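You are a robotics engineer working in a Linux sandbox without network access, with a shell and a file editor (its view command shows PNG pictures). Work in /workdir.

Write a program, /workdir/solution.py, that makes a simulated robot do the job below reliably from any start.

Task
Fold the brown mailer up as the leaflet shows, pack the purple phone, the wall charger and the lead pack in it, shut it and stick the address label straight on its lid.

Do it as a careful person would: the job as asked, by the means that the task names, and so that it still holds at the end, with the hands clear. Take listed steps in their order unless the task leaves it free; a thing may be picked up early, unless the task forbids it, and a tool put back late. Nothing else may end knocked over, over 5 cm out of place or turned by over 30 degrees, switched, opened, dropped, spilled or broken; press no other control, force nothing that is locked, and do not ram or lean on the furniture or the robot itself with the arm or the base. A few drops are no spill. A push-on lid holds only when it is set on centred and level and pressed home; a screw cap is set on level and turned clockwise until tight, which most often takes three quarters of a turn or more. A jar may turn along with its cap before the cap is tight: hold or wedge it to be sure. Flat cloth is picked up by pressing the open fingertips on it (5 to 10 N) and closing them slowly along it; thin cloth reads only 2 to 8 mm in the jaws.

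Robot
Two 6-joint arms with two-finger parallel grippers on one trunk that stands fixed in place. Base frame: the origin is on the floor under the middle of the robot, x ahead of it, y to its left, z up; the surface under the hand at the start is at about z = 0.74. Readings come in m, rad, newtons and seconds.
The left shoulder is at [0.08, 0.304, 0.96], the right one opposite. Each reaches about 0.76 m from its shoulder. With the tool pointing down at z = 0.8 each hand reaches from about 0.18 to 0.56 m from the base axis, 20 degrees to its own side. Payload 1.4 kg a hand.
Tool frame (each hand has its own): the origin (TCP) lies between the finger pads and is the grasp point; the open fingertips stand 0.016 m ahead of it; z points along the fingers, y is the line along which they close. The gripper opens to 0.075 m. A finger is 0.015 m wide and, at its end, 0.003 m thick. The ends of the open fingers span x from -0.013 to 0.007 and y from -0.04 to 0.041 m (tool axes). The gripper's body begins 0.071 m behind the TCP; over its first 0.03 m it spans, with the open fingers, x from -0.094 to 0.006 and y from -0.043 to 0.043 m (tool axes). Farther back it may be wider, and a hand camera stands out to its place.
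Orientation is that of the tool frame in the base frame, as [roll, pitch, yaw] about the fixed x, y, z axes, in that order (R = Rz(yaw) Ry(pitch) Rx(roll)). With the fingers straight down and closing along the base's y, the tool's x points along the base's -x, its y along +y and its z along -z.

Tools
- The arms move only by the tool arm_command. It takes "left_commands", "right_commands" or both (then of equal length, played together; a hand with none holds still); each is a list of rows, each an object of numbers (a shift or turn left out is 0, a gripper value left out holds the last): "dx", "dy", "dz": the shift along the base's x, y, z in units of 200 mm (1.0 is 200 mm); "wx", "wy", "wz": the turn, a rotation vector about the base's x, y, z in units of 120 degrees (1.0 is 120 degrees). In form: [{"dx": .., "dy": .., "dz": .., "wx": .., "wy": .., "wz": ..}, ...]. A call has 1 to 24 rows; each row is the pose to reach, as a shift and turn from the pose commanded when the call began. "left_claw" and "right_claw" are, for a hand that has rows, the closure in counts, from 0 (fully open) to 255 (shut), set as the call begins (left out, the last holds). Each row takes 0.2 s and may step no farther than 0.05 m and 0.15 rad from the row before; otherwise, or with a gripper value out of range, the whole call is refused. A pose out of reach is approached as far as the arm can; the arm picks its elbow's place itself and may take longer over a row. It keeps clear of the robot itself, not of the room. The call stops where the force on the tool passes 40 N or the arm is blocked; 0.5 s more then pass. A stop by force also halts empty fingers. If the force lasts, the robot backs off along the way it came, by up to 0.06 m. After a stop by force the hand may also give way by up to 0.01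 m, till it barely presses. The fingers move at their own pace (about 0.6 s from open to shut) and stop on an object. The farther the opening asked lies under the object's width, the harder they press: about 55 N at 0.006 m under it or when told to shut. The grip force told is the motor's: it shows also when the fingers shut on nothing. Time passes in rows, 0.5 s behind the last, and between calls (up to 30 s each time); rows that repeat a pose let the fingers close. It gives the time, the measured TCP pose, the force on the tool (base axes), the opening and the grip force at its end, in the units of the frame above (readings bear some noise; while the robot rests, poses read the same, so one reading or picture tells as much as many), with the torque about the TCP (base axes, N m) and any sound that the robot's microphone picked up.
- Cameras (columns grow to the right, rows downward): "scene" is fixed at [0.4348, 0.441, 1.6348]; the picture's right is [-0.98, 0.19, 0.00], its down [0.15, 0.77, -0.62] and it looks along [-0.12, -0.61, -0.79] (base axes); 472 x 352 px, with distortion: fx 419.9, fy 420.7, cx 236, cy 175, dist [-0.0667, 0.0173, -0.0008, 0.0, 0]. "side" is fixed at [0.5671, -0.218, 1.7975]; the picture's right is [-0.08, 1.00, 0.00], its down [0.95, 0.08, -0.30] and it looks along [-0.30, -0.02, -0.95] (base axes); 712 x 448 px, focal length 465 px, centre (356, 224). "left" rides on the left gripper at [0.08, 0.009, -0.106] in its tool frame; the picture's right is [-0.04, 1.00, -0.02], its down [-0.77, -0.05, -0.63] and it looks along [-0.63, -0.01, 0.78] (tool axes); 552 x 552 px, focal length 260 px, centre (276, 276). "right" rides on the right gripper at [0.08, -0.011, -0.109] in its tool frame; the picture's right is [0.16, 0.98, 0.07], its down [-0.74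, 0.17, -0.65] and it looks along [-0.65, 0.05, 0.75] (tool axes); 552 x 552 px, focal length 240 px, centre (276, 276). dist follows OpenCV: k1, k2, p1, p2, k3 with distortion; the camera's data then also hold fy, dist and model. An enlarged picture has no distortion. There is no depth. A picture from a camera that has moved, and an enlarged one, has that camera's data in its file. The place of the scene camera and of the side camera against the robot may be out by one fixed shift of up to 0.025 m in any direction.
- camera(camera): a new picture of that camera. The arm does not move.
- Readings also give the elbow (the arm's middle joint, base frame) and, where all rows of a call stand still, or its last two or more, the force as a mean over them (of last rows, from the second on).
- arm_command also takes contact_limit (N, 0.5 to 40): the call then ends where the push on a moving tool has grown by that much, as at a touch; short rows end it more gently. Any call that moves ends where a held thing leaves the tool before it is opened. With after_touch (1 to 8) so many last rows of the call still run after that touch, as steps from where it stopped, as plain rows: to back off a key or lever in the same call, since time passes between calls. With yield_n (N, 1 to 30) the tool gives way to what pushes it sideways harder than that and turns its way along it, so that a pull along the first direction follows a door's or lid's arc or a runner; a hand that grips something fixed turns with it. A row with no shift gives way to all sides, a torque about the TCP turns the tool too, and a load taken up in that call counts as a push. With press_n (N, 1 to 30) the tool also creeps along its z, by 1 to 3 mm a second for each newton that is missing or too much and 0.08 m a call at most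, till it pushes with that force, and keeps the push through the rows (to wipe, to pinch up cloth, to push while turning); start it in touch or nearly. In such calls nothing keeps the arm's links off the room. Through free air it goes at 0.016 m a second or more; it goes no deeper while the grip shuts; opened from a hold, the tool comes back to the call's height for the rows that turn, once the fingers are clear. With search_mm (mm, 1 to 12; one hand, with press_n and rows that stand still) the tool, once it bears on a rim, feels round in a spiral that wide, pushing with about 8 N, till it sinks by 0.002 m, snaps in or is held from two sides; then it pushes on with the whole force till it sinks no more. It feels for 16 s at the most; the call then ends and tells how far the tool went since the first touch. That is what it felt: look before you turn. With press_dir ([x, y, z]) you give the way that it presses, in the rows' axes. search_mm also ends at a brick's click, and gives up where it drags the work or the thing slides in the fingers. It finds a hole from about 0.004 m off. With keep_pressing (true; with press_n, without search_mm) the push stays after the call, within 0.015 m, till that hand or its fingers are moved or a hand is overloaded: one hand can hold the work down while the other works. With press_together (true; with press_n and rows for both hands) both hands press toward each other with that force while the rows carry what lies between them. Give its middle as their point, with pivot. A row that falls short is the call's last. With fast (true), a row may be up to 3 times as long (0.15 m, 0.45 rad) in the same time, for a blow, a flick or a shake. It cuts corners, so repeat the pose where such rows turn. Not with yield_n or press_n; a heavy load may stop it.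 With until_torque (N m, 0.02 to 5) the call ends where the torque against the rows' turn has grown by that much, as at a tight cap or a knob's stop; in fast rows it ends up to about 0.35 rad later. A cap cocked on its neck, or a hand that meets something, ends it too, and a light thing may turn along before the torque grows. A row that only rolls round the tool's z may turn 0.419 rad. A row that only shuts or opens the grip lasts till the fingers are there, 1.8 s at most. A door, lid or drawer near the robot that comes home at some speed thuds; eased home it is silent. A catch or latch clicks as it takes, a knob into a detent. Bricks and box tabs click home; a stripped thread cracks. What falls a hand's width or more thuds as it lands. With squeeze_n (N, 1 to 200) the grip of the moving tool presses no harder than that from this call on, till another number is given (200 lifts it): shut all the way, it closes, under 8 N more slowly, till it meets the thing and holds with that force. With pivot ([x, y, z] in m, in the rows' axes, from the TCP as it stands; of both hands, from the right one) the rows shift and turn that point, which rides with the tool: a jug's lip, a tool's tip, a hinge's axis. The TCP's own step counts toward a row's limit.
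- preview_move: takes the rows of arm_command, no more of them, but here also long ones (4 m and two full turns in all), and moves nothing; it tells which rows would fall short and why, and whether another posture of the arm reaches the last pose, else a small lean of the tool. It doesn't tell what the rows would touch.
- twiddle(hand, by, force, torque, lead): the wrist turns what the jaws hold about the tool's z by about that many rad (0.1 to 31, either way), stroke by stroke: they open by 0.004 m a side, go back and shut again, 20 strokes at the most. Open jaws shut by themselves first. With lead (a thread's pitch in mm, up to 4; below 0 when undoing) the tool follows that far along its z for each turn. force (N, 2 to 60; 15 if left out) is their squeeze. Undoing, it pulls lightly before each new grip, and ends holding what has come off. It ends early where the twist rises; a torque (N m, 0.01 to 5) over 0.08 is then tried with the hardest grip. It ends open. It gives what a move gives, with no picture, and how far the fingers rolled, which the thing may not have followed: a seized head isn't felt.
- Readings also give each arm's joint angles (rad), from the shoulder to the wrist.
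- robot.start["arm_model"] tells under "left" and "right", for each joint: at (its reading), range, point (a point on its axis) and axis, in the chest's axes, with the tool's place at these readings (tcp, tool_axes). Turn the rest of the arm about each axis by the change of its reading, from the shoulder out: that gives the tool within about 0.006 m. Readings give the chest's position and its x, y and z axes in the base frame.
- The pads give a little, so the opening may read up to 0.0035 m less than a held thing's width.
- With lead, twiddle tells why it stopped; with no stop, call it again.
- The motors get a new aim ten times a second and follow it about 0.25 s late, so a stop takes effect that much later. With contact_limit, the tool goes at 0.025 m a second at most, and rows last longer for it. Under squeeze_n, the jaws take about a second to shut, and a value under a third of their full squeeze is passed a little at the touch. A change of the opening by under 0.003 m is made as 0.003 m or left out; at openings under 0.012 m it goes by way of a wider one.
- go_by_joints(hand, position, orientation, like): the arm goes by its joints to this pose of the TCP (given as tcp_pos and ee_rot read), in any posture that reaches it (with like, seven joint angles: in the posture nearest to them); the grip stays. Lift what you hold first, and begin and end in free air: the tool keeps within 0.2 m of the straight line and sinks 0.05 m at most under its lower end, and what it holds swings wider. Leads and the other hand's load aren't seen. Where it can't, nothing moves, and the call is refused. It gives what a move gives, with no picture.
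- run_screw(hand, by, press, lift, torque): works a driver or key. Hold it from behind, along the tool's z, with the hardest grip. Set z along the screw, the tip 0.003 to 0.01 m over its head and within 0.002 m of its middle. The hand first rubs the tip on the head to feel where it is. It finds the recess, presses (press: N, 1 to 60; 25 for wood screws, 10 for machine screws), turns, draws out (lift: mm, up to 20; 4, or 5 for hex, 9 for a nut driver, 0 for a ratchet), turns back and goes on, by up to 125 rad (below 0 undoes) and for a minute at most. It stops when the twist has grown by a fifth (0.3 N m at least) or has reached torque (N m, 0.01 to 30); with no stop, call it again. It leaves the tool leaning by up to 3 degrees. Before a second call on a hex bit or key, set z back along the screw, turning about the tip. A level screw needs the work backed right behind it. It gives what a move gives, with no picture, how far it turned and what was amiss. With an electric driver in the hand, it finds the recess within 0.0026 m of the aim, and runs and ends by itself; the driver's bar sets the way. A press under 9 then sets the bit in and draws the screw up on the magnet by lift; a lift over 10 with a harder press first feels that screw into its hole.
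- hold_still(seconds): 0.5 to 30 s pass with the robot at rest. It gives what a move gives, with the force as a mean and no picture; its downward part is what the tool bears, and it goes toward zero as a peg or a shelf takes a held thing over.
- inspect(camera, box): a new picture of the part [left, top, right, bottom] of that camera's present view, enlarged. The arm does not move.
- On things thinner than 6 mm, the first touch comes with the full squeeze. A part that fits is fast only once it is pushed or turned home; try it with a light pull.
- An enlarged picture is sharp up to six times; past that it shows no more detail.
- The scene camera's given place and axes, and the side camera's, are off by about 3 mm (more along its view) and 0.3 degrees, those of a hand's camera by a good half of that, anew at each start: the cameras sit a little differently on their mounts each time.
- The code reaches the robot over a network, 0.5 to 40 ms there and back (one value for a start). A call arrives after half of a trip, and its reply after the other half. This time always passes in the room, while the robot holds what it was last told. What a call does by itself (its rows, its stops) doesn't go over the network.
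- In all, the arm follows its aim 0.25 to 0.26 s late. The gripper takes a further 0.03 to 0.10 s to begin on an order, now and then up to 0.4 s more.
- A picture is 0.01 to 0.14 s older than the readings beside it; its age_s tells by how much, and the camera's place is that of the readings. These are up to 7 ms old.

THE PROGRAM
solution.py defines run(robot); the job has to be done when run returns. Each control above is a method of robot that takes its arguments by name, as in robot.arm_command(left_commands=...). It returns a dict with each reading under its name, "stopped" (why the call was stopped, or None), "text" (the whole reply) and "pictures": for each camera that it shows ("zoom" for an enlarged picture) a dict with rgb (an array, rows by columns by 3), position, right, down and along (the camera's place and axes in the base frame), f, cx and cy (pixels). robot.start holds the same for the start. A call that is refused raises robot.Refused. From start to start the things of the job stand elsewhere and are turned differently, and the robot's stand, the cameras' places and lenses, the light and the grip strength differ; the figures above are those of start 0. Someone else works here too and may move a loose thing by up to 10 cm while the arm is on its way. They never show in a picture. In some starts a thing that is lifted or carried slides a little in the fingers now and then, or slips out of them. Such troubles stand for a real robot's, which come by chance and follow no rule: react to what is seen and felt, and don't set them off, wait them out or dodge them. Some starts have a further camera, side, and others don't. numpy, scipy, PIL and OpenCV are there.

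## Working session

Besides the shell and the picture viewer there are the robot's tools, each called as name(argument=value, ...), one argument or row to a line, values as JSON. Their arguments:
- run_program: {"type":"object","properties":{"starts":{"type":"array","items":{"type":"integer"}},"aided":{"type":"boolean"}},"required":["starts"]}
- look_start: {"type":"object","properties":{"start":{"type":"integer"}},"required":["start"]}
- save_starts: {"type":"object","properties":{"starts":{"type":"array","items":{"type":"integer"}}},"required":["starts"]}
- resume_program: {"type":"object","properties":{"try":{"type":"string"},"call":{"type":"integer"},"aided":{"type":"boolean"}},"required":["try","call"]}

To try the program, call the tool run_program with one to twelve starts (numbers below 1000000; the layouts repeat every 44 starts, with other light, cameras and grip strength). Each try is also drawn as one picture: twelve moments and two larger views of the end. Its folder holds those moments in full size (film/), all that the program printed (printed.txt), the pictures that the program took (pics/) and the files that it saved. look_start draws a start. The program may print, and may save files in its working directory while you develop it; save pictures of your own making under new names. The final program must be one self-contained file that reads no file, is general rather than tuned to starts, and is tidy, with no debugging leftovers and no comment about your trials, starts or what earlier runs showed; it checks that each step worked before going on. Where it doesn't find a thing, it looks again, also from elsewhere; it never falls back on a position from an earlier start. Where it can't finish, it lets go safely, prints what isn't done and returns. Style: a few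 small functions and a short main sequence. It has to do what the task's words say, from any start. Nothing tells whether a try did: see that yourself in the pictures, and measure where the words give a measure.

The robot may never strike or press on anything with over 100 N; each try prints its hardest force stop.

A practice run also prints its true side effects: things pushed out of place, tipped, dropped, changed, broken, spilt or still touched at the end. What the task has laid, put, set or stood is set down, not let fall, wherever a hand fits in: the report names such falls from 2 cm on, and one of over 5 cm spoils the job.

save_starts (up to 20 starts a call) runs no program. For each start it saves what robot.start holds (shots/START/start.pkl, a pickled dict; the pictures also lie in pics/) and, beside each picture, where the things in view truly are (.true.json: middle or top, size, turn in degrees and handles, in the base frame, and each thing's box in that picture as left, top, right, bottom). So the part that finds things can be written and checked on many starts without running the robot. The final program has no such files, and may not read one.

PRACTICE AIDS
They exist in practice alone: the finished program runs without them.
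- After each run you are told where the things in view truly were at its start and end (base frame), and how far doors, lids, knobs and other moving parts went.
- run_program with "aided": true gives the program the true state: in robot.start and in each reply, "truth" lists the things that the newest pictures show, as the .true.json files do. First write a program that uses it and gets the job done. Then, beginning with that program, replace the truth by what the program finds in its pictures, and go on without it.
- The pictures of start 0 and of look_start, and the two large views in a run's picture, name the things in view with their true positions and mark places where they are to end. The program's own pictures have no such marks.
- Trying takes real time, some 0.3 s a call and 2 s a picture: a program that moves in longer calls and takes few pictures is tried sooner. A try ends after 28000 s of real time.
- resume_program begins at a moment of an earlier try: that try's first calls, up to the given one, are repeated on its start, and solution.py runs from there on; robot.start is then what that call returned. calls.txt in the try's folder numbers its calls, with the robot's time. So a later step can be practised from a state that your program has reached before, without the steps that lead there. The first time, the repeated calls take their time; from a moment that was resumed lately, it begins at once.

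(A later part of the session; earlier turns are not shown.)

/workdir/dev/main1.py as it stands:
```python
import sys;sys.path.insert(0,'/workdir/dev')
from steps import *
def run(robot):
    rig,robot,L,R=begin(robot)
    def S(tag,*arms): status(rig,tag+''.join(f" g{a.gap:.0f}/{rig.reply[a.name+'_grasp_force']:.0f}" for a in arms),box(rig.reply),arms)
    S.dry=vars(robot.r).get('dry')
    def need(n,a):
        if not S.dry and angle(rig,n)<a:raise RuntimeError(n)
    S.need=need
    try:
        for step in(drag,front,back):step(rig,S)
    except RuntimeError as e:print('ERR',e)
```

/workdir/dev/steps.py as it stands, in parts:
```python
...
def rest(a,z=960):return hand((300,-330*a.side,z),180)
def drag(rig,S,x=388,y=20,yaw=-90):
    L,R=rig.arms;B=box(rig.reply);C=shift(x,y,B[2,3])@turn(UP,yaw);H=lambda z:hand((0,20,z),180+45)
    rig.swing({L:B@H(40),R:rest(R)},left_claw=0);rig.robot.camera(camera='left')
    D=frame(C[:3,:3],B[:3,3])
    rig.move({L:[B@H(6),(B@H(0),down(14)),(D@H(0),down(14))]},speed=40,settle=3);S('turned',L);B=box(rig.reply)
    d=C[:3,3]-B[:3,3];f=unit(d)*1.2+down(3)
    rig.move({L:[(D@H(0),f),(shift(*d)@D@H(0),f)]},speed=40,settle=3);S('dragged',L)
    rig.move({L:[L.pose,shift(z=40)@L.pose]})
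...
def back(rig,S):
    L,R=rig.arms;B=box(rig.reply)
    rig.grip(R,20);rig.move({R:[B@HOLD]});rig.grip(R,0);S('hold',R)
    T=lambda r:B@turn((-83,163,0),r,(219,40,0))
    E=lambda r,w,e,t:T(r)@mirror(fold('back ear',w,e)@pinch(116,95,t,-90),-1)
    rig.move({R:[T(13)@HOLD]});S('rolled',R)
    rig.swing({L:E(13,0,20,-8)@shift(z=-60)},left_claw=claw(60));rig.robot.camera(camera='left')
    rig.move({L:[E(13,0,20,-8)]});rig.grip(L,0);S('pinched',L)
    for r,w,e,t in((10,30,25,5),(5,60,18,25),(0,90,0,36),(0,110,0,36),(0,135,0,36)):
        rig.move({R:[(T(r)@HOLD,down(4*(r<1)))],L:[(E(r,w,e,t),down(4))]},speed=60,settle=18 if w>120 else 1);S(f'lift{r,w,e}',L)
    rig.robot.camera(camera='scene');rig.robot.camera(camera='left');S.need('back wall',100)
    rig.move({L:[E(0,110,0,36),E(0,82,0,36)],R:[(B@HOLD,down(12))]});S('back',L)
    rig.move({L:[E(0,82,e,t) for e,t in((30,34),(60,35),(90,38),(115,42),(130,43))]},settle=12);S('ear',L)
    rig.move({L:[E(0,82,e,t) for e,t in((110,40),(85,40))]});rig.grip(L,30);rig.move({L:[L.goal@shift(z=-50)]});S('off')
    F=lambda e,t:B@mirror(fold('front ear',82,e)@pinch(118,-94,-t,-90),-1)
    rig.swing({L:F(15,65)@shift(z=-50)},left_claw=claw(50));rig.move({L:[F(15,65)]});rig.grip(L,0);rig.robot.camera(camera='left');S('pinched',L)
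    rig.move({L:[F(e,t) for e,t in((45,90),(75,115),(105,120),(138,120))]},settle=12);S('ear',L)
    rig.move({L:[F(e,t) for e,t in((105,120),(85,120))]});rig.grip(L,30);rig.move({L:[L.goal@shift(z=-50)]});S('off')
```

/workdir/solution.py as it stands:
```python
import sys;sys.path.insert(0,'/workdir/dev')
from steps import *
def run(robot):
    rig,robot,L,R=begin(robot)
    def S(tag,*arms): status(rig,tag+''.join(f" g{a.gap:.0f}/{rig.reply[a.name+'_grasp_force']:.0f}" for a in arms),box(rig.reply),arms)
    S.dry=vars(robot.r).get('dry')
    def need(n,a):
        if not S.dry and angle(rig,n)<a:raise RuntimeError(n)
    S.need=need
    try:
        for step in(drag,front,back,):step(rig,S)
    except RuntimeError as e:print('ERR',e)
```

```bash
cd /workdir; ./steps drag,front,back 8@386,20,-90 2>&1 | tail -8
```

```text
start 8 386,20,-90 t 91.1
  BEAM left (11, 51) 25 cam
```

```bash
cd /workdir && sed -i 's/(105,120),(138,120))/(105,118),(138,112))/' dev/steps.py
```

```text
(no output)
```

run_program(
  starts=[8],
  aided=true,
)

```text
start 8: the program ran to its end; ended at 20 s after 9 calls; force stops 0; side effects: none; picture: runs/034_start8/film.png
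truly, at the start (base frame, m): brown mailer middle [0.348, 0.012, 0.742], turned -94.0 degrees; purple phone middle [0.371, 0.291, 0.748], turned -109.0 degrees; brown mailer inside top [0.352, 0.012, 0.743], turned -94.0 degrees; wall charger middle [0.516, 0.341, 0.749], turned 119.0 degrees; lead pack middle [0.557, 0.213, 0.749], turned -151.0 degrees; address label middle [0.443, -0.209, 0.816], turned -110.0 degrees; brown mailer right outer wall middle [0.34, -0.11, 0.742], turned to -0.0 degrees (shut 90.0, open 0.0); brown mailer right wall top middle [0.338, -0.143, 0.742], turned to 0.0 degrees (shut 90.0, open 0.0); brown mailer right front ear middle [0.255, -0.095, 0.742], turned to -0.0 degrees (shut 90.0, open 0.0); brown mailer right inner wall middle [0.335, -0.176, 0.742], turned to 0.0 degrees (shut 90.0, open 0.0); brown mailer left inner wall middle [0.361, 0.199, 0.742], turned to 0.0 degrees (shut 90.0, open 0.0); brown mailer right back ear middle [0.426, -0.107, 0.742], turned to 0.0 degrees (shut 90.0, open 0.0); brown mailer left wall top middle [0.359, 0.167, 0.742], turned to 0.0 degrees (shut 90.0, open 0.0); brown mailer front wall middle [0.262, 0.018, 0.742], turned to 0.0 degrees (shut 90.0, open 0.0); brown mailer back wall middle [0.435, 0.006, 0.742], turned to -0.0 degrees (shut 90.0, open 0.0); brown mailer left outer wall middle [0.357, 0.134, 0.742], turned to -0.0 degrees (shut 90.0, open 0.0)
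truly, at the end (base frame, m): brown mailer middle [0.365, 0.015, 0.742], turned -94.0 degrees; purple phone middle [0.371, 0.291, 0.748], turned -109.0 degrees; brown mailer inside top [0.369, 0.015, 0.743], turned -94.0 degrees; wall charger middle [0.516, 0.341, 0.749], turned 119.0 degrees; lead pack middle [0.557, 0.213, 0.749], turned -151.0 degrees; address label middle [0.443, -0.209, 0.816], turned -110.0 degrees; brown mailer right front ear middle [0.272, -0.092, 0.742], turned to 0.0 degrees (shut 90.0, open 0.0); brown mailer front wall middle [0.278, 0.021, 0.742], turned to 0.0 degrees (shut 90.0, open 0.0); brown mailer right outer wall middle [0.357, -0.107, 0.742], turned to 0.0 degrees (shut 90.0, open 0.0); brown mailer right wall top middle [0.354, -0.14, 0.742], turned to 0.0 degrees (shut 90.0, open 0.0); brown mailer right inner wall middle [0.352, -0.173, 0.742], turned to 0.0 degrees (shut 90.0, open 0.0); brown mailer left front ear middle [0.287, 0.133, 0.742], turned to 0.0 degrees (shut 90.0, open 0.0); brown mailer right back ear middle [0.442, -0.104, 0.742], turned to 0.0 degrees (shut 90.0, open 0.0); brown mailer back wall middle [0.452, 0.009, 0.742], turned to -0.0 degrees (shut 90.0, open 0.0); brown mailer left outer wall middle [0.373, 0.137, 0.742], turned to -0.0 degrees (shut 90.0, open 0.0); brown mailer left wall top middle [0.375, 0.17, 0.742], turned to 0.0 degrees (shut 90.0, open 0.0)
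truly, parts that move: brown mailer right outer wall turns from 90 (shut) to 0 (open) degrees: -0 at the start, -0 to -0 on the way, 0 at the end; brown mailer right wall top turns from 90 (shut) to 0 (open) degrees: 0 at the start, 0 to 0 on the way, 0 at the end; brown mailer right front ear turns from 90 (shut) to 0 (open) degrees: -0 at the start, -0 to -0 on the way, 0 at the end; brown mailer right inner wall turns from 90 (shut) to 0 (open) degrees: 0 at the start, 0 to 0 on the way, 0 at the end; brown mailer left inner wall turns from 90 (shut) to 0 (open) degrees: 0 at the start, 0 to 0 on the way, 0 at the end; brown mailer right back ear turns from 90 (shut) to 0 (open) degrees: 0 at the start, 0 to 0 on the way, 0 at the end; brown mailer left wall top turns from 90 (shut) to 0 (open) degrees: 0 at the start, 0 to 0 on the way, 0 at the end; brown mailer front wall turns from 90 (shut) to 0 (open) degrees: 0 at the start, 0 to 0 on the way, 0 at the end
```

```bash
cd /workdir && ./last
```

```text
## /workdir/runs/034_start8
#3 turned g75/0: [348, 12, 742] -94 |l [-1.4 17.9 -2.4] f[0.4 -0.2 -12. ]
#4 dragged g75/0: [364, 15, 742] -94 |l [-8.3 45.5 -1.6] f[-0.2 0.7 -1.2]
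ERR ["right hand out of reach, approached as far as the arm can: row 9 (row 9: the arm would meet the robot's body; short by 0.009 m and 0.035 rad)"]
```

```bash
cd /workdir; sed -i 's/x=388,y=20/x=385,y=0/' dev/steps.py
```

```text
(no output)
```

run_program(
  starts=[11],
  aided=true,
)

```text
start 11: the program ran to its end; ended at 35 s after 20 calls; force stops 0; side effects: none; picture: runs/035_start11/film.png
truly, at the start (base frame, m): brown mailer middle [0.359, 0.011, 0.74], turned -104.0 degrees; purple phone middle [0.565, 0.162, 0.746], turned -110.0 degrees; brown mailer inside top [0.363, 0.01, 0.741], turned -104.0 degrees; wall charger middle [0.393, 0.3, 0.747], turned -59.0 degrees; lead pack middle [0.562, 0.265, 0.747], turned -141.0 degrees; address label middle [0.444, -0.294, 0.814], turned -117.0 degrees; brown mailer right outer wall middle [0.329, -0.107, 0.74], turned to -0.0 degrees (shut 90.0, open 0.0); brown mailer right wall top middle [0.321, -0.14, 0.74], turned to 0.0 degrees (shut 90.0, open 0.0); brown mailer right front ear middle [0.248, -0.078, 0.74], turned to -0.0 degrees (shut 90.0, open 0.0); brown mailer right inner wall middle [0.313, -0.171, 0.74], turned to 0.0 degrees (shut 90.0, open 0.0); brown mailer right back ear middle [0.414, -0.12, 0.74], turned to 0.0 degrees (shut 90.0, open 0.0); brown mailer front wall middle [0.275, 0.032, 0.74], turned to 0.0 degrees (shut 90.0, open 0.0); brown mailer back wall middle [0.444, -0.011, 0.74], turned to -0.0 degrees (shut 90.0, open 0.0); brown mailer left front ear middle [0.304, 0.142, 0.74], turned to -0.0 degrees (shut 90.0, open 0.0); brown mailer left inner wall middle [0.406, 0.193, 0.74], turned to 0.0 degrees (shut 90.0, open 0.0); brown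 mailer left wall top middle [0.397, 0.161, 0.74], turned to 0.0 degrees (shut 90.0, open 0.0)
truly, at the end (base frame, m): brown mailer middle [0.383, -0.001, 0.74], turned -100.0 degrees; purple phone middle [0.565, 0.162, 0.746], turned -110.0 degrees; brown mailer inside top [0.387, -0.002, 0.741], turned -100.0 degrees; wall charger middle [0.393, 0.3, 0.747], turned -59.0 degrees; lead pack middle [0.562, 0.265, 0.747], turned -141.0 degrees; address label middle [0.444, -0.294, 0.814], turned -117.0 degrees; brown mailer right front ear middle [0.28, -0.098, 0.748], turned to 0.1 degrees (shut 90.0, open 0.0); brown mailer front wall middle [0.299, 0.014, 0.748], turned to 15.6 degrees (shut 90.0, open 0.0); brown mailer right outer wall middle [0.361, -0.121, 0.74], turned to 0.1 degrees (shut 90.0, open 0.0); brown mailer right wall top middle [0.355, -0.154, 0.74], turned to -0.0 degrees (shut 90.0, open 0.0); brown mailer right inner wall middle [0.349, -0.186, 0.74], turned to -0.0 degrees (shut 90.0, open 0.0); brown mailer left front ear middle [0.321, 0.125, 0.748], turned to 0.0 degrees (shut 90.0, open 0.0); brown mailer right back ear middle [0.447, -0.128, 0.74], turned to 0.0 degrees (shut 90.0, open 0.0); brown mailer back wall middle [0.469, -0.017, 0.74], turned to -0.1 degrees (shut 90.0, open 0.0); brown mailer left outer wall middle [0.405, 0.119, 0.74], turned to 0.1 degrees (shut 90.0, open 0.0); brown mailer left wall top middle [0.411, 0.151, 0.74], turned to 0.0 degrees (shut 90.0, open 0.0)
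truly, parts that move: brown mailer right outer wall turns from 90 (shut) to 0 (open) degrees: -0 at the start, -0 to 0.1 on the way, 0.1 at the end; brown mailer right wall top turns from 90 (shut) to 0 (open) degrees: 0 at the start, 0 to 0 on the way, -0 at the end; brown mailer right front ear turns from 90 (shut) to 0 (open) degrees: -0 at the start, -0 to 0.1 on the way, 0.1 at the end; brown mailer right inner wall turns from 90 (shut) to 0 (open) degrees: 0 at the start, 0 to 0 on the way, -0 at the end; brown mailer right back ear turns from 90 (shut) to 0 (open) degrees: 0 at the start, 0 to 0 on the way, 0 at the end; brown mailer front wall turns from 90 (shut) to 0 (open) degrees: 0 at the start, 0 to 47.9 on the way, 15.6 at the end; brown mailer back wall turns from 90 (shut) to 0 (open) degrees: -0 at the start, -1.4 to -0 on the way, -0.1 at the end; brown mailer left front ear turns from 90 (shut) to 0 (open) degrees: -0 at the start, -0 to -0 on the way, 0 at the end
```

```bash
cd /workdir && ./last
```

```text
## /workdir/runs/035_start11
#3 turned g75/0: [360, 11, 740] -104 |l [-1. 16.9 -2.8] f[0.2 -0.3 -12.3]
#4 dragged g75/0: [363, 10, 740] -104 |l [2.6 45.6 -1.9] f[-0.1 0.6 -2.2]
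t-3.6 12.5 #13 roll g60/0: [365, 9, 740] -104 F=47.9 |r [53.2 -72. 21.6] f[-1.2 -0.7 -13.8]
STOP stopped in row 2 (right hand): the held thing left the tool; the commanded pose is now the
#20 closed g0/40: [383, -1, 740] -100 F=15.6 |r [50.2 -99.8 29.4] f[-0.1 -0.5 0.3]
ERR front wall
```

```bash
cd /workdir && ls dev runs | head -100
```

```text
dev:
__pycache__
core.py
dry.py
flatfit.py
kin.py
lab.py
layouts.py
mailer.py
main1.py
mont.py
precal.pkl
precal.py
reach.py
shape.py
steps.py
util.py

runs:
004_start1
005_start4
006_start4
007_start11
007_start4
007_start8
008_start11
008_start4
008_start8
009_start8
010_start4
011_start11
011_start4
011_start8
012_start4
013_start4
014_start4
015_start11
015_start4
015_start8
016_start4
017_start4
018_start4
018_start8
019_start4
020_start4
021_start4
022_start4
023_start4
024_start4
025_start4
026_start11
026_start8
027_start8
028_start8
029_start8
030_start8
031_start8
032_start11
032_start8
033_start8
034_start8
035_start11
```

```bash
cd /workdir && cat dev/core.py
```

```text
import re

import numpy as np
import cv2
from scipy.ndimage import map_coordinates
from scipy.spatial.transform import Rotation

# ---------------------------------------------------------------- geometry (mm, rad)

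X_AXIS, Y_AXIS, UP = np.eye(3)
inv = np.linalg.inv
norm = np.linalg.norm
rad = np.radians


def unit(v):
    return np.asarray(v, float) / norm(v)


def rot(v):
    return cv2.Rodrigues(np.asarray(v, float))[0]


def rotvec(R):
    return Rotation.from_matrix(R).as_rotvec()


def frame(R=None, p=(0, 0, 0)):
    M = np.eye(4)
    M[:3, 3] = p
    if R is not None:
        M[:3, :3] = R
    return M


def shift(x=0.0, y=0.0, z=0.0):
    return frame(None, (x, y, z))


def turn(axis, degrees, about=(0, 0, 0)):
    R = rot(unit(axis) * rad(degrees))
    return frame(R, np.asarray(about) - R @ about)


def apply(M, points):
    return np.asarray(points, float) @ M[:3, :3].T + M[:3, 3]


def between(A, B, t):
    R = rot(rotvec(B[:3, :3] @ A[:3, :3].T) * t) @ A[:3, :3]
    return frame(R, A[:3, 3] + t * (B[:3, 3] - A[:3, 3]))


def offset(A, B):
    """Shift and rotation vector that lead from pose A to pose B."""
    return np.r_[B[:3, 3] - A[:3, 3], rotvec(B[:3, :3] @ A[:3, :3].T)]


# ---------------------------------------------------------------- arms

JOINTS = [0, 1, 3, 4, 5, 6]
TIP = shift(z=16)
STIFFNESS = np.array([80, 80, 80, 10, 10, 10.0])
FRICTION = np.array([7, 4, 6, 9, 10, 10]) * 1e-3
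FRICTION_PER_NM = np.array([0, 1.85, 2, 10, 8, 0]) * 1e-3
DROOP = np.array([0, -3, -3, 0, 0, 0]) * 1e-3
FLEX = np.array([0, 1, 1, 5, 1, 0]) * 1e-3
BACKLASH = np.array([4, 1.2, 0.5, 0.9, 1.1, 1.2]) * 1e-3
LINK_MASS = (1.4, 1.0, 0.45, 0.4, 0.7)


class Arm:
    """One arm. Poses are those of the point between the fingertips, in the base frame."""

    def __init__(self, start, name):
        model = start["arm_model"][name]
        chest = np.array(start["chest position"])
        self.name = name
        self.side = 1 if name == "right" else -1
        self.zero = np.array(model["at"])[JOINTS]
        self.low, self.high = np.array(model["range"])[JOINTS].T
        self.points = (np.array(model["point"])[JOINTS] + chest) * 1e3
        self.axes = np.array([unit(model["axis"][j]) for j in JOINTS])
        axes = Rotation.from_matrix(np.array(model["tool_axes"]).T).as_matrix()
        self.tool = frame(axes, (np.array(model["tcp"]) + chest) * 1e3) @ TIP
        self.offsets = np.zeros(6)
        self.mount = np.eye(4)
        self.trim = np.eye(4)
        self.q = self.zero
        self.read(start)
        self.sent = self.tcp
        self.aim = self.wanted = self.q
        self.way = np.zeros(6)
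        self.push = np.zeros(3)

    def chain(self, q):
        """Tip pose by the motors' angles, with each joint's axis and a point on it."""
        R, p, axes, points = np.eye(3), np.zeros(3), [], []
        for axis, point, angle in zip(self.axes, self.points, q - self.zero):
            axes.append(R @ axis)
            points.append(R @ point + p)
            R = R @ rot(axis * angle)
            p = points[-1] - R @ point
        return frame(R, p) @ self.tool, np.array(axes), np.array(points)

    def jacobian(self, q):
        M, axes, points = self.chain(q)
        return M, np.vstack([np.cross(axes, M[:3, 3] - points).T, axes.T])

    def weight(self, q):
        """Torque of the arm's own weight on each joint."""
        M, axes, p = self.chain(q)
        centres = np.array([*(p[1:4] + p[2:5]) / 2, p[5], apply(M, (-44, 0, -116))])
        mass = np.array(LINK_MASS)[:, None]
        levers = [(mass * (centres - p[j]))[max(j - 1, 0):].sum(0) for j in range(6)]
        return (np.cross(levers, -9.81e-3 * UP) * axes).sum(1)

    def inverse(self, pose):
        """Joint angles for a tip pose, with the elbow up, and by how many mm it is out of reach."""
        wrist = apply(pose, (-44, 0, -182.3)) - (60, -300.1 * self.side, 960)
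        heading = np.arctan2(wrist[1], wrist[0])
        axes = rot(-heading * UP) @ pose[:3, :3]
        pitch, swivel = np.arctan2(axes[0, 2], axes[2, 2]) % (2 * np.pi), -np.arcsin(axes[1, 2])
        roll = (rot(pitch * Y_AXIS) @ rot(swivel * X_AXIS)).T @ axes[:, 0]
        out, up = norm(wrist[:2]) - 20 - 74 * np.sin(pitch), wrist[2] - 74 * np.cos(pitch)
        span = min(np.hypot(out, up), 510)
        elbow = np.arccos((span ** 2 - 264 ** 2 - 252.3 ** 2) / (2 * 264 * 252.3))
        shoulder = np.arctan2(out, up) - np.arctan2(252.3 * np.sin(elbow), 264 + 252.3 * np.cos(elbow))
        elbow += 0.2404
        q = (self.side * heading, shoulder, elbow, pitch - shoulder - elbow,
             np.pi / 2 + self.side * swivel, self.side * np.arctan2(roll[1], roll[0]))
        return np.array(q), np.hypot(out, up) - 510

    def bend(self, q, way):
        """What the links' angles have over the motors'."""
        return self.offsets + FLEX * self.weight(q) - BACKLASH * way

    def forward(self, q, way):
        return self.trim @ self.mount @ self.chain(q + self.bend(q, way))[0]

    def solve(self, goal):
        """Motor angles for a true pose, and about how many mm there are to spare."""
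        q, miss = self.inverse(inv(self.trim @ self.mount) @ goal)
        q = q - self.bend(q, 0)
        return q, min(-miss, 200 * np.minimum(q - self.low, self.high - q).min())

    def read(self, reply):
        R = Rotation.from_euler("xyz", reply[self.name + "_ee_rot"]).as_matrix()
        self.tcp = frame(R, np.array(reply[self.name + "_tcp_pos"]) * 1e3)
        self.q = self.inverse(self.tcp @ TIP)[0]
        self.gap = reply[self.name + "_finger_gap"] * 1e3

    @property
    def slack(self):
        return np.clip((self.aim - self.q) / 0.008, -1, 1)

    @property
    def pose(self):
        return self.forward(self.q, self.slack)

    @property
    def goal(self):
        return self.forward(self.wanted, 0)

    @property
    def force(self):
        """What the fingertips press with (N), by how far the joints fall short."""
        J = self.jacobian(self.q)[1][:3].T * 1e-3
        scale = 1 / (STIFFNESS * (FRICTION + FRICTION_PER_NM * np.abs(self.weight(self.q))))
        return self.push + np.linalg.lstsq(J * scale[:, None], STIFFNESS * (self.wanted - self.q) * scale)[0]

    def command(self, q, push):
        """TCP pose to send so that the soft, sticky joints come to q and press with push (N)."""
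        M, J = self.jacobian(q)
        torque = J[:3].T @ push * 1e-3
        self.way = np.clip(self.way + (q - self.wanted) / 0.002 + (torque - J[:3].T @ self.push * 1e-3) / 0.2, -1, 1)
        band = FRICTION + FRICTION_PER_NM * np.abs(self.weight(q) - torque) + BACKLASH
        aim = q + 0.9 * band * self.way + DROOP + torque / STIFFNESS
        self.wanted, self.push = q, push
        self.aim = np.clip(aim, self.low + 0.005, self.high - 0.005)
        return self.chain(self.aim)[0] @ inv(TIP)


def row(start, pose):
    return dict(zip(("dx", "dy", "dz", "wx", "wy", "wz"),
                    map(float, offset(start, pose) / np.repeat([200, rad(120)], 3))))


class Rig:
    """Both arms, moved along joint paths."""

    def __init__(self, robot):
        self.robot = robot
        self.left, self.right = self.arms = [Arm(robot.start, name) for name in ("left", "right")]
        self.reply = robot.start

    def take(self, reply):
        self.reply = reply
        for arm in self.arms:
            arm.read(reply)

    def play(self, paths, settle=1, **options):
        """paths: for each arm a list of (joint angles, push)."""
        count = max(map(len, paths.values())) + settle
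        for arm in paths:
            if not arm.push.any():
                arm.way = np.clip(arm.way + (arm.wanted - arm.q) / 0.002, -1, 1)
        first, stops = 0, 0
        while first < count:
            rows = range(first, min(first + 24, count))
            for arm, path in paths.items():
                poses = [arm.command(*path[min(i, len(path) - 1)]) for i in rows]
                options[arm.name + "_commands"] = [row(arm.sent, pose) for pose in poses]
                arm.sent = poses[-1]
            self.take(self.robot.arm_command(fast=True, **options))
            first = rows.stop
            if "now the measured one" in self.reply["text"]:
                for arm in paths:
                    arm.sent = arm.tcp
            stop = self.reply["stopped"]
            if stop:
                print("STOP", stop[:90])
                stops += 1
                if stops > 2:
                    raise RuntimeError(stop)
                first = rows.start + int(re.search(r"row (\d+)", stop).group(1)) - 1
            if "out of reach" in self.reply["text"]:
                raise RuntimeError([l for l in self.reply["text"].split("\n") if "out of reach" in l])

    def move(self, routes, speed=80.0, settle=1, **options):
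        """Straight lines through poses, or (pose, push) pairs; the arms keep in step."""
        paths = {arm: [(arm.wanted, arm.push)] for arm in routes}
        last = {arm: (arm.goal, arm.push) for arm in routes}
        for i in range(max(map(len, routes.values()))):
            stops = {arm: route[min(i, len(route) - 1)] for arm, route in routes.items()}
            stops = {arm: s if isinstance(s, tuple) else (s, np.zeros(3)) for arm, s in stops.items()}
            gaps = [offset(last[arm][0], stops[arm][0]) for arm in routes]
            forces = [norm(last[arm][1] - stops[arm][1]) / 3 for arm in routes]
            steps = int(np.ceil(max(1, *forces, *(max(norm(g[:3]) / (0.2 * speed), norm(g[3:]) / 0.15) for g in gaps))))
            for arm, (pose, push) in stops.items():
                for t in np.arange(1, steps + 1) / steps:
                    q = posture(arm, between(last[arm][0], pose, t))
                    paths[arm].append((q, last[arm][1] * (1 - t) + np.asarray(push) * t))
            last = {arm: (pose, np.asarray(push, float)) for arm, (pose, push) in stops.items()}
        self.play({arm: path[1:] for arm, path in paths.items()}, settle, **options)

    def swing(self, goals, settle=2, **options):
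        """Through free air, by the joints."""
        ends = {arm: posture(arm, goal) for arm, goal in goals.items()}
        weights = np.array([1.6, 1.6, 1.2, 1, 1, 0.8])
        steps = 4 + int(max(norm((q - arm.wanted) * weights) for arm, q in ends.items()) / 0.17)
        shares = (1 - np.cos(np.pi * np.arange(1, steps + 1) / steps)) / 2
        self.play({arm: [(arm.wanted + (q - arm.wanted) * t, np.zeros(3)) for t in shares]
                   for arm, q in ends.items()}, settle, **options)

    def grip(self, arm, gap, **options):
        options[arm.name + "_claw"] = int(round(255 * (1 - gap / 75)))
        self.play({arm: [(arm.wanted, arm.push)]}, 2, **options)


def unreachable(arm, q, miss):
    raise RuntimeError(f"{arm.name} misses by {miss:.0f} at {np.degrees(q).round()}")


def posture(arm, goal):
    q, spare = arm.solve(goal)
    if spare < 0:
        unreachable(arm, q, -spare)
    return q


def hand(point, camera, lean=0.0, toward=0.0):
    """Fingers down at point, camera side at the azimuth camera, wrist leaning toward an azimuth."""
    axis = (-np.sin(rad(toward)), np.cos(rad(toward)), 0)
    return shift(*point) @ turn(axis, lean) @ turn(UP, camera) @ turn(X_AXIS, 180)
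```

```bash
cd /workdir && cat dev/mailer.py dev/steps.py dev/main1.py dev/lab.py steps last pics.sh
```

```text
from core import *

# ---------------------------------------------------------------- the mailer
# Flat-blank coordinates: x to the right, y toward the lid, z up from the table.
# The right half is described; the left one is its mirror image.

MID = 0.8
HINGES = {"front": ("base", -X_AXIS, (0, -56)), "back": ("base", X_AXIS, (0, 56)),
          "lid": ("back", X_AXIS, (0, 118)), "tuck": ("lid", X_AXIS, (0, 227.7)),
          "front ear": ("front", -Y_AXIS, (88.4, 0)), "back ear": ("back", -Y_AXIS, (88.4, 0)),
          "wing": ("lid", -Y_AXIS, (82.4, 0)), "outer": ("base", -Y_AXIS, (90.7, 0)),
          "top": ("outer", -Y_AXIS, (152.8, 0)), "inner": ("top", -Y_AXIS, (157.5, 0))}


def fold(panel, *degrees):
    """Where a panel's flat coordinates go, given the hinge angles from the base out to it."""
    if panel == "base":
        return np.eye(4)
    parent, axis, point = HINGES[panel]
    return fold(parent, *degrees[:-1]) @ turn(axis, degrees[-1], (*point, MID))


def mirror(pose, side):
    return np.diag([side, 1, 1, 1]) @ pose @ np.diag([1, side, 1, 1])


def pinch(x, y, toward, camera):
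    """A hand that lies in the blank's plane, with the card between its fingers."""
    return hand((x, y, MID), toward + camera, 90, toward)
from lab import *
from mailer import *
def down(n):return (0,0,-n)
def claw(g):return int(255*(1-g/75))
def rest(a,z=960):return hand((300,-330*a.side,z),180)
def drag(rig,S,x=385,y=0,yaw=-90):
    L,R=rig.arms;B=box(rig.reply);C=shift(x,y,B[2,3])@turn(UP,yaw);H=lambda z:hand((0,20,z),180+45)
    rig.swing({L:B@H(40),R:rest(R)},left_claw=0);rig.robot.camera(camera='left')
    D=frame(C[:3,:3],B[:3,3])
    rig.move({L:[B@H(6),(B@H(0),down(14)),(D@H(0),down(14))]},speed=40,settle=3);S('turned',L);B=box(rig.reply)
    d=C[:3,3]-B[:3,3];f=unit(d)*1.2+down(3)
    rig.move({L:[(D@H(0),f),(shift(*d)@D@H(0),f)]},speed=40,settle=3);S('dragged',L)
    rig.move({L:[L.pose,shift(z=40)@L.pose]})
def front(rig,S):
    L,R=rig.arms;B=box(rig.reply)
    G=lambda z,a=0:B@turn(-X_AXIS,a,(0,-50,0))@hand((50,-48-37.5,z+3),0,40,0)
    rig.swing({R:G(40),L:rest(L)},right_claw=0);rig.robot.camera(camera='right')
    rig.move({R:[G(10,-4)]});rig.move({R:[G(2,-4),(G(0,-4),down(16))]},speed=20)
    for t in np.arange(-3.6,3,.7):
        rig.move({R:[(G(-1,t),down(16))]},right_claw=claw(72));rig.grip(R,64);print(f"t{t:.1f} {rig.reply['right_grasp_force']}",end=' ')
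        if rig.reply['right_grasp_force']>=4 or S.dry:break
    rig.move({R:[(G(-1,t+3),down(16))]},speed=25,settle=0)
    rig.move({R:[(G(-1,a),down(16)) for a in(9,20,30,43)]},speed=40,settle=6,right_claw=claw(60));S('roll',R)
    rig.grip(R,75)
    rig.move({R:[(G(-1,a),down(8)) for a in(30,15,0)]})
    P=lambda v,z,f:(B@hand((50,v,z),0,40,0),down(f))
    for g,v,z,f in((45,-98,2,9),(28,-106,10,9),(14,-100,26,6),(0,-70,40,3)):
        rig.move({R:[P(v,z,f)]},right_claw=claw(g),speed=150)
    S('closed',R);B=box(rig.reply);S.need('front wall',60)
    W=lambda a:B@fold('front',a)@pinch(50,-101,-50,90)
    rig.move({R:[(W(a),down(6)) for a in(90,105,120,137)]},settle=18);S('over',R)
    rig.move({R:[(W(a),down(4)) for a in(120,105)]+[W(82)]})
HOLD=fold('front',82)@pinch(68,-96,-40,90)
def back(rig,S):
    L,R=rig.arms;B=box(rig.reply)
    rig.grip(R,20);rig.move({R:[B@HOLD]});rig.grip(R,0);S('hold',R)
    T=lambda r:B@turn((-83,163,0),r,(219,40,0))
    E=lambda r,w,e,t:T(r)@mirror(fold('back ear',w,e)@pinch(116,95,t,-90),-1)
    rig.move({R:[T(13)@HOLD]});S('rolled',R)
    rig.swing({L:E(13,0,20,-8)@shift(z=-60)},left_claw=claw(60));rig.robot.camera(camera='left')
    rig.move({L:[E(13,0,20,-8)]});rig.grip(L,0);S('pinched',L)
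    for r,w,e,t in((10,30,25,5),(5,60,18,25),(0,90,0,36),(0,110,0,36),(0,135,0,36)):
        rig.move({R:[(T(r)@HOLD,down(4*(r<1)))],L:[(E(r,w,e,t),down(4))]},speed=60,settle=18 if w>120 else 1);S(f'lift{r,w,e}',L)
    rig.robot.camera(camera='scene');rig.robot.camera(camera='left');S.need('back wall',100)
    rig.move({L:[E(0,110,0,36),E(0,82,0,36)],R:[(B@HOLD,down(12))]});S('back',L)
    rig.move({L:[E(0,82,e,t) for e,t in((30,34),(60,35),(90,38),(115,42),(130,43))]},settle=12);S('ear',L)
    rig.move({L:[E(0,82,e,t) for e,t in((110,40),(85,40))]});rig.grip(L,30);rig.move({L:[L.goal@shift(z=-50)]});S('off')
    F=lambda e,t:B@mirror(fold('front ear',82,e)@pinch(118,-94,-t,-90),-1)
    rig.swing({L:F(15,65)@shift(z=-50)},left_claw=claw(50));rig.move({L:[F(15,65)]});rig.grip(L,0);rig.robot.camera(camera='left');S('pinched',L)
    rig.move({L:[F(e,t) for e,t in((45,90),(75,115),(105,118),(138,112))]},settle=12);S('ear',L)
    rig.move({L:[F(e,t) for e,t in((105,120),(85,120))]});rig.grip(L,30);rig.move({L:[L.goal@shift(z=-50)]});S('off')
import sys;sys.path.insert(0,'/workdir/dev')
from steps import *
def run(robot):
    rig,robot,L,R=begin(robot)
    def S(tag,*arms): status(rig,tag+''.join(f" g{a.gap:.0f}/{rig.reply[a.name+'_grasp_force']:.0f}" for a in arms),box(rig.reply),arms)
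    S.dry=vars(robot.r).get('dry')
    def need(n,a):
        if not S.dry and angle(rig,n)<a:raise RuntimeError(n)
    S.need=need
    try:
        for step in(drag,front,back):step(rig,S)
    except RuntimeError as e:print('ERR',e)
import sys,os,pickle,re
from core import *
import util
np.set_printoptions(precision=1,suppress=True,linewidth=200)
SHORT={'front wall':'F','back wall':'B','lid':'L','tuck flap':'T'}
for s_ in('left','right'):
    for a_,b_ in{'front ear':'fe','back ear':'be','outer wall':'o','wall top':'t','inner wall':'i','lid wing':'w'}.items():SHORT[s_+' '+a_]=s_[0]+b_
def startno(): return int(re.search(r'start(\d+)',os.getcwd()).group(1))
def precal(rig):
    cal=pickle.load(open('/workdir/dev/precal.pkl','rb'))
    for a in rig.arms:a.offsets,a.mount,_=cal[startno(),a.name]
def things(reply): return {t['name']:t for t in reply.get('truth',[])}
def box(reply):
    m=things(reply)['brown mailer'];return shift(*np.array(m['centre'])*1e3-[0,0,.8])@turn(UP,m['yaw'])
def status(rig,tag,B=None,arms=None):
    th=things(rig.reply);o=f"#{CALLS[0]} {tag}: "
    if 'brown mailer' in th:
        m=th['brown mailer'];o+=f"M{[round(x*1e3) for x in m['centre']]} {m['yaw']:.0f} t{m['tilt']} "
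    o+=' '.join(f"{SHORT[n[13:]]}={t['now']:.3g}" for n,t in sorted(th.items()) if 'now' in t and abs(t['now'])>2.5)
    for a in (rig.arms if arms is None else arms):
        R=np.eye(3) if B is None else B[:3,:3].T
        o+=f" |{a.name[0]} {apply(inv(B),a.pose[:3,3]) if B is not None else ''} f{R@a.force}"
    extra=[l for l in rig.reply['text'].split('\n') if not re.match(r'(t:|left_|right_|chest|(left|right) joints allow)',l)]
    print(re.sub(r'\[ +','[',re.sub(' +',' ',o)),*extra)
def zoom(robot,cam,X,r):
    p=pickle.load(open(f'/workdir/shots/{startno()}/start.pkl','rb'))['pictures'][cam];X=np.array(X)/1e3;u=util.proj(p,X);k=p['f']*r/1e3/((X-p['position'])@p['along'])
    H,W=p['rgb'].shape[:2]
    return robot.inspect(camera=cam,box=[int(max(0,u[0]-k)),int(max(0,u[1]-k)),int(min(W,u[0]+k)),int(min(H,u[1]+k))])
def tolog():
    sys.stdout=open('log.txt','w',buffering=1)
def angle(rig,name):return things(rig.reply).get('brown mailer '+name,{'now':0})['now']

import glob
CALLS=[0]
class Counted:
    def __init__(s,r):s.r=r;s.start=r.start;s.Refused=r.Refused
    def __getattr__(s,k):
        def f(**o):CALLS[0]+=1;return getattr(s.r,k)(**o)
        return f
def key(r):return (r['t'],tuple(r['left_tcp_pos']),tuple(r['right_tcp_pos']))
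def begin(robot):
    tolog();now=robot.start;dry=vars(robot).get('dry');robot=Counted(robot);robot.start=util.start(startno()) if now['t']>0 else now
    rig=Rig(robot);precal(rig);states={};take=rig.take
    if now['t']>0:
        for f in sorted(glob.glob(f'/workdir/runs/*_start{startno()}*/state.pkl'))[::-1]:
            d=pickle.load(open(f,'rb'))
            far=lambda k:np.abs(np.hstack(k)-np.hstack(key(now)))@[1,*[300]*6]
            k=min(d,key=far)
            if far(k)<1.2:
                CALLS[0],arms,_=d[k];print('resumed',f.split('/')[-2],CALLS[0],round(far(k),2))
                for a,v in zip(rig.arms,arms):vars(a).update(v)
                break
        else:raise SystemExit(f'NO STATE {key(now)} {k}')
        rig.take(now)
    def save(r):
        take(r);states[key(r)]=(CALLS[0],[dict(vars(a)) for a in rig.arms],{k:v for k,v in r.items() if k!='pictures'})
        if not dry:pickle.dump(states,open('state.pkl','wb'))
    rig.take=save
    return rig,robot,*rig.arms
#!/bin/bash
# usage: ./steps "a,b" dryarg...   sets the steps that solution.py runs, then dry-runs
sed -i "s/for step in(.*):step/for step in($1,):step/" /workdir/solution.py; shift; python3 /workdir/dev/dry.py "$@"
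#!/bin/bash
n=$(ls -d /workdir/runs/* | tail -1 | sed 's/_start.*//'); for d in ${n}_*; do echo "## $d"; cut -c1-200 $d/log.txt | sed "s,M\[,[,; s, t0 , ,"; done
#!/bin/bash
# usage: pics.sh cols width [sed range] [run dir]
d=${4:-$(ls -d /workdir/runs/* | tail -1)}
python3 /workdir/dev/mont.py /tmp/m.png $1 $2 $(ls $d/pics/*.png | grep -v /000_ | sed -n "${3:-1,\$p}")
```

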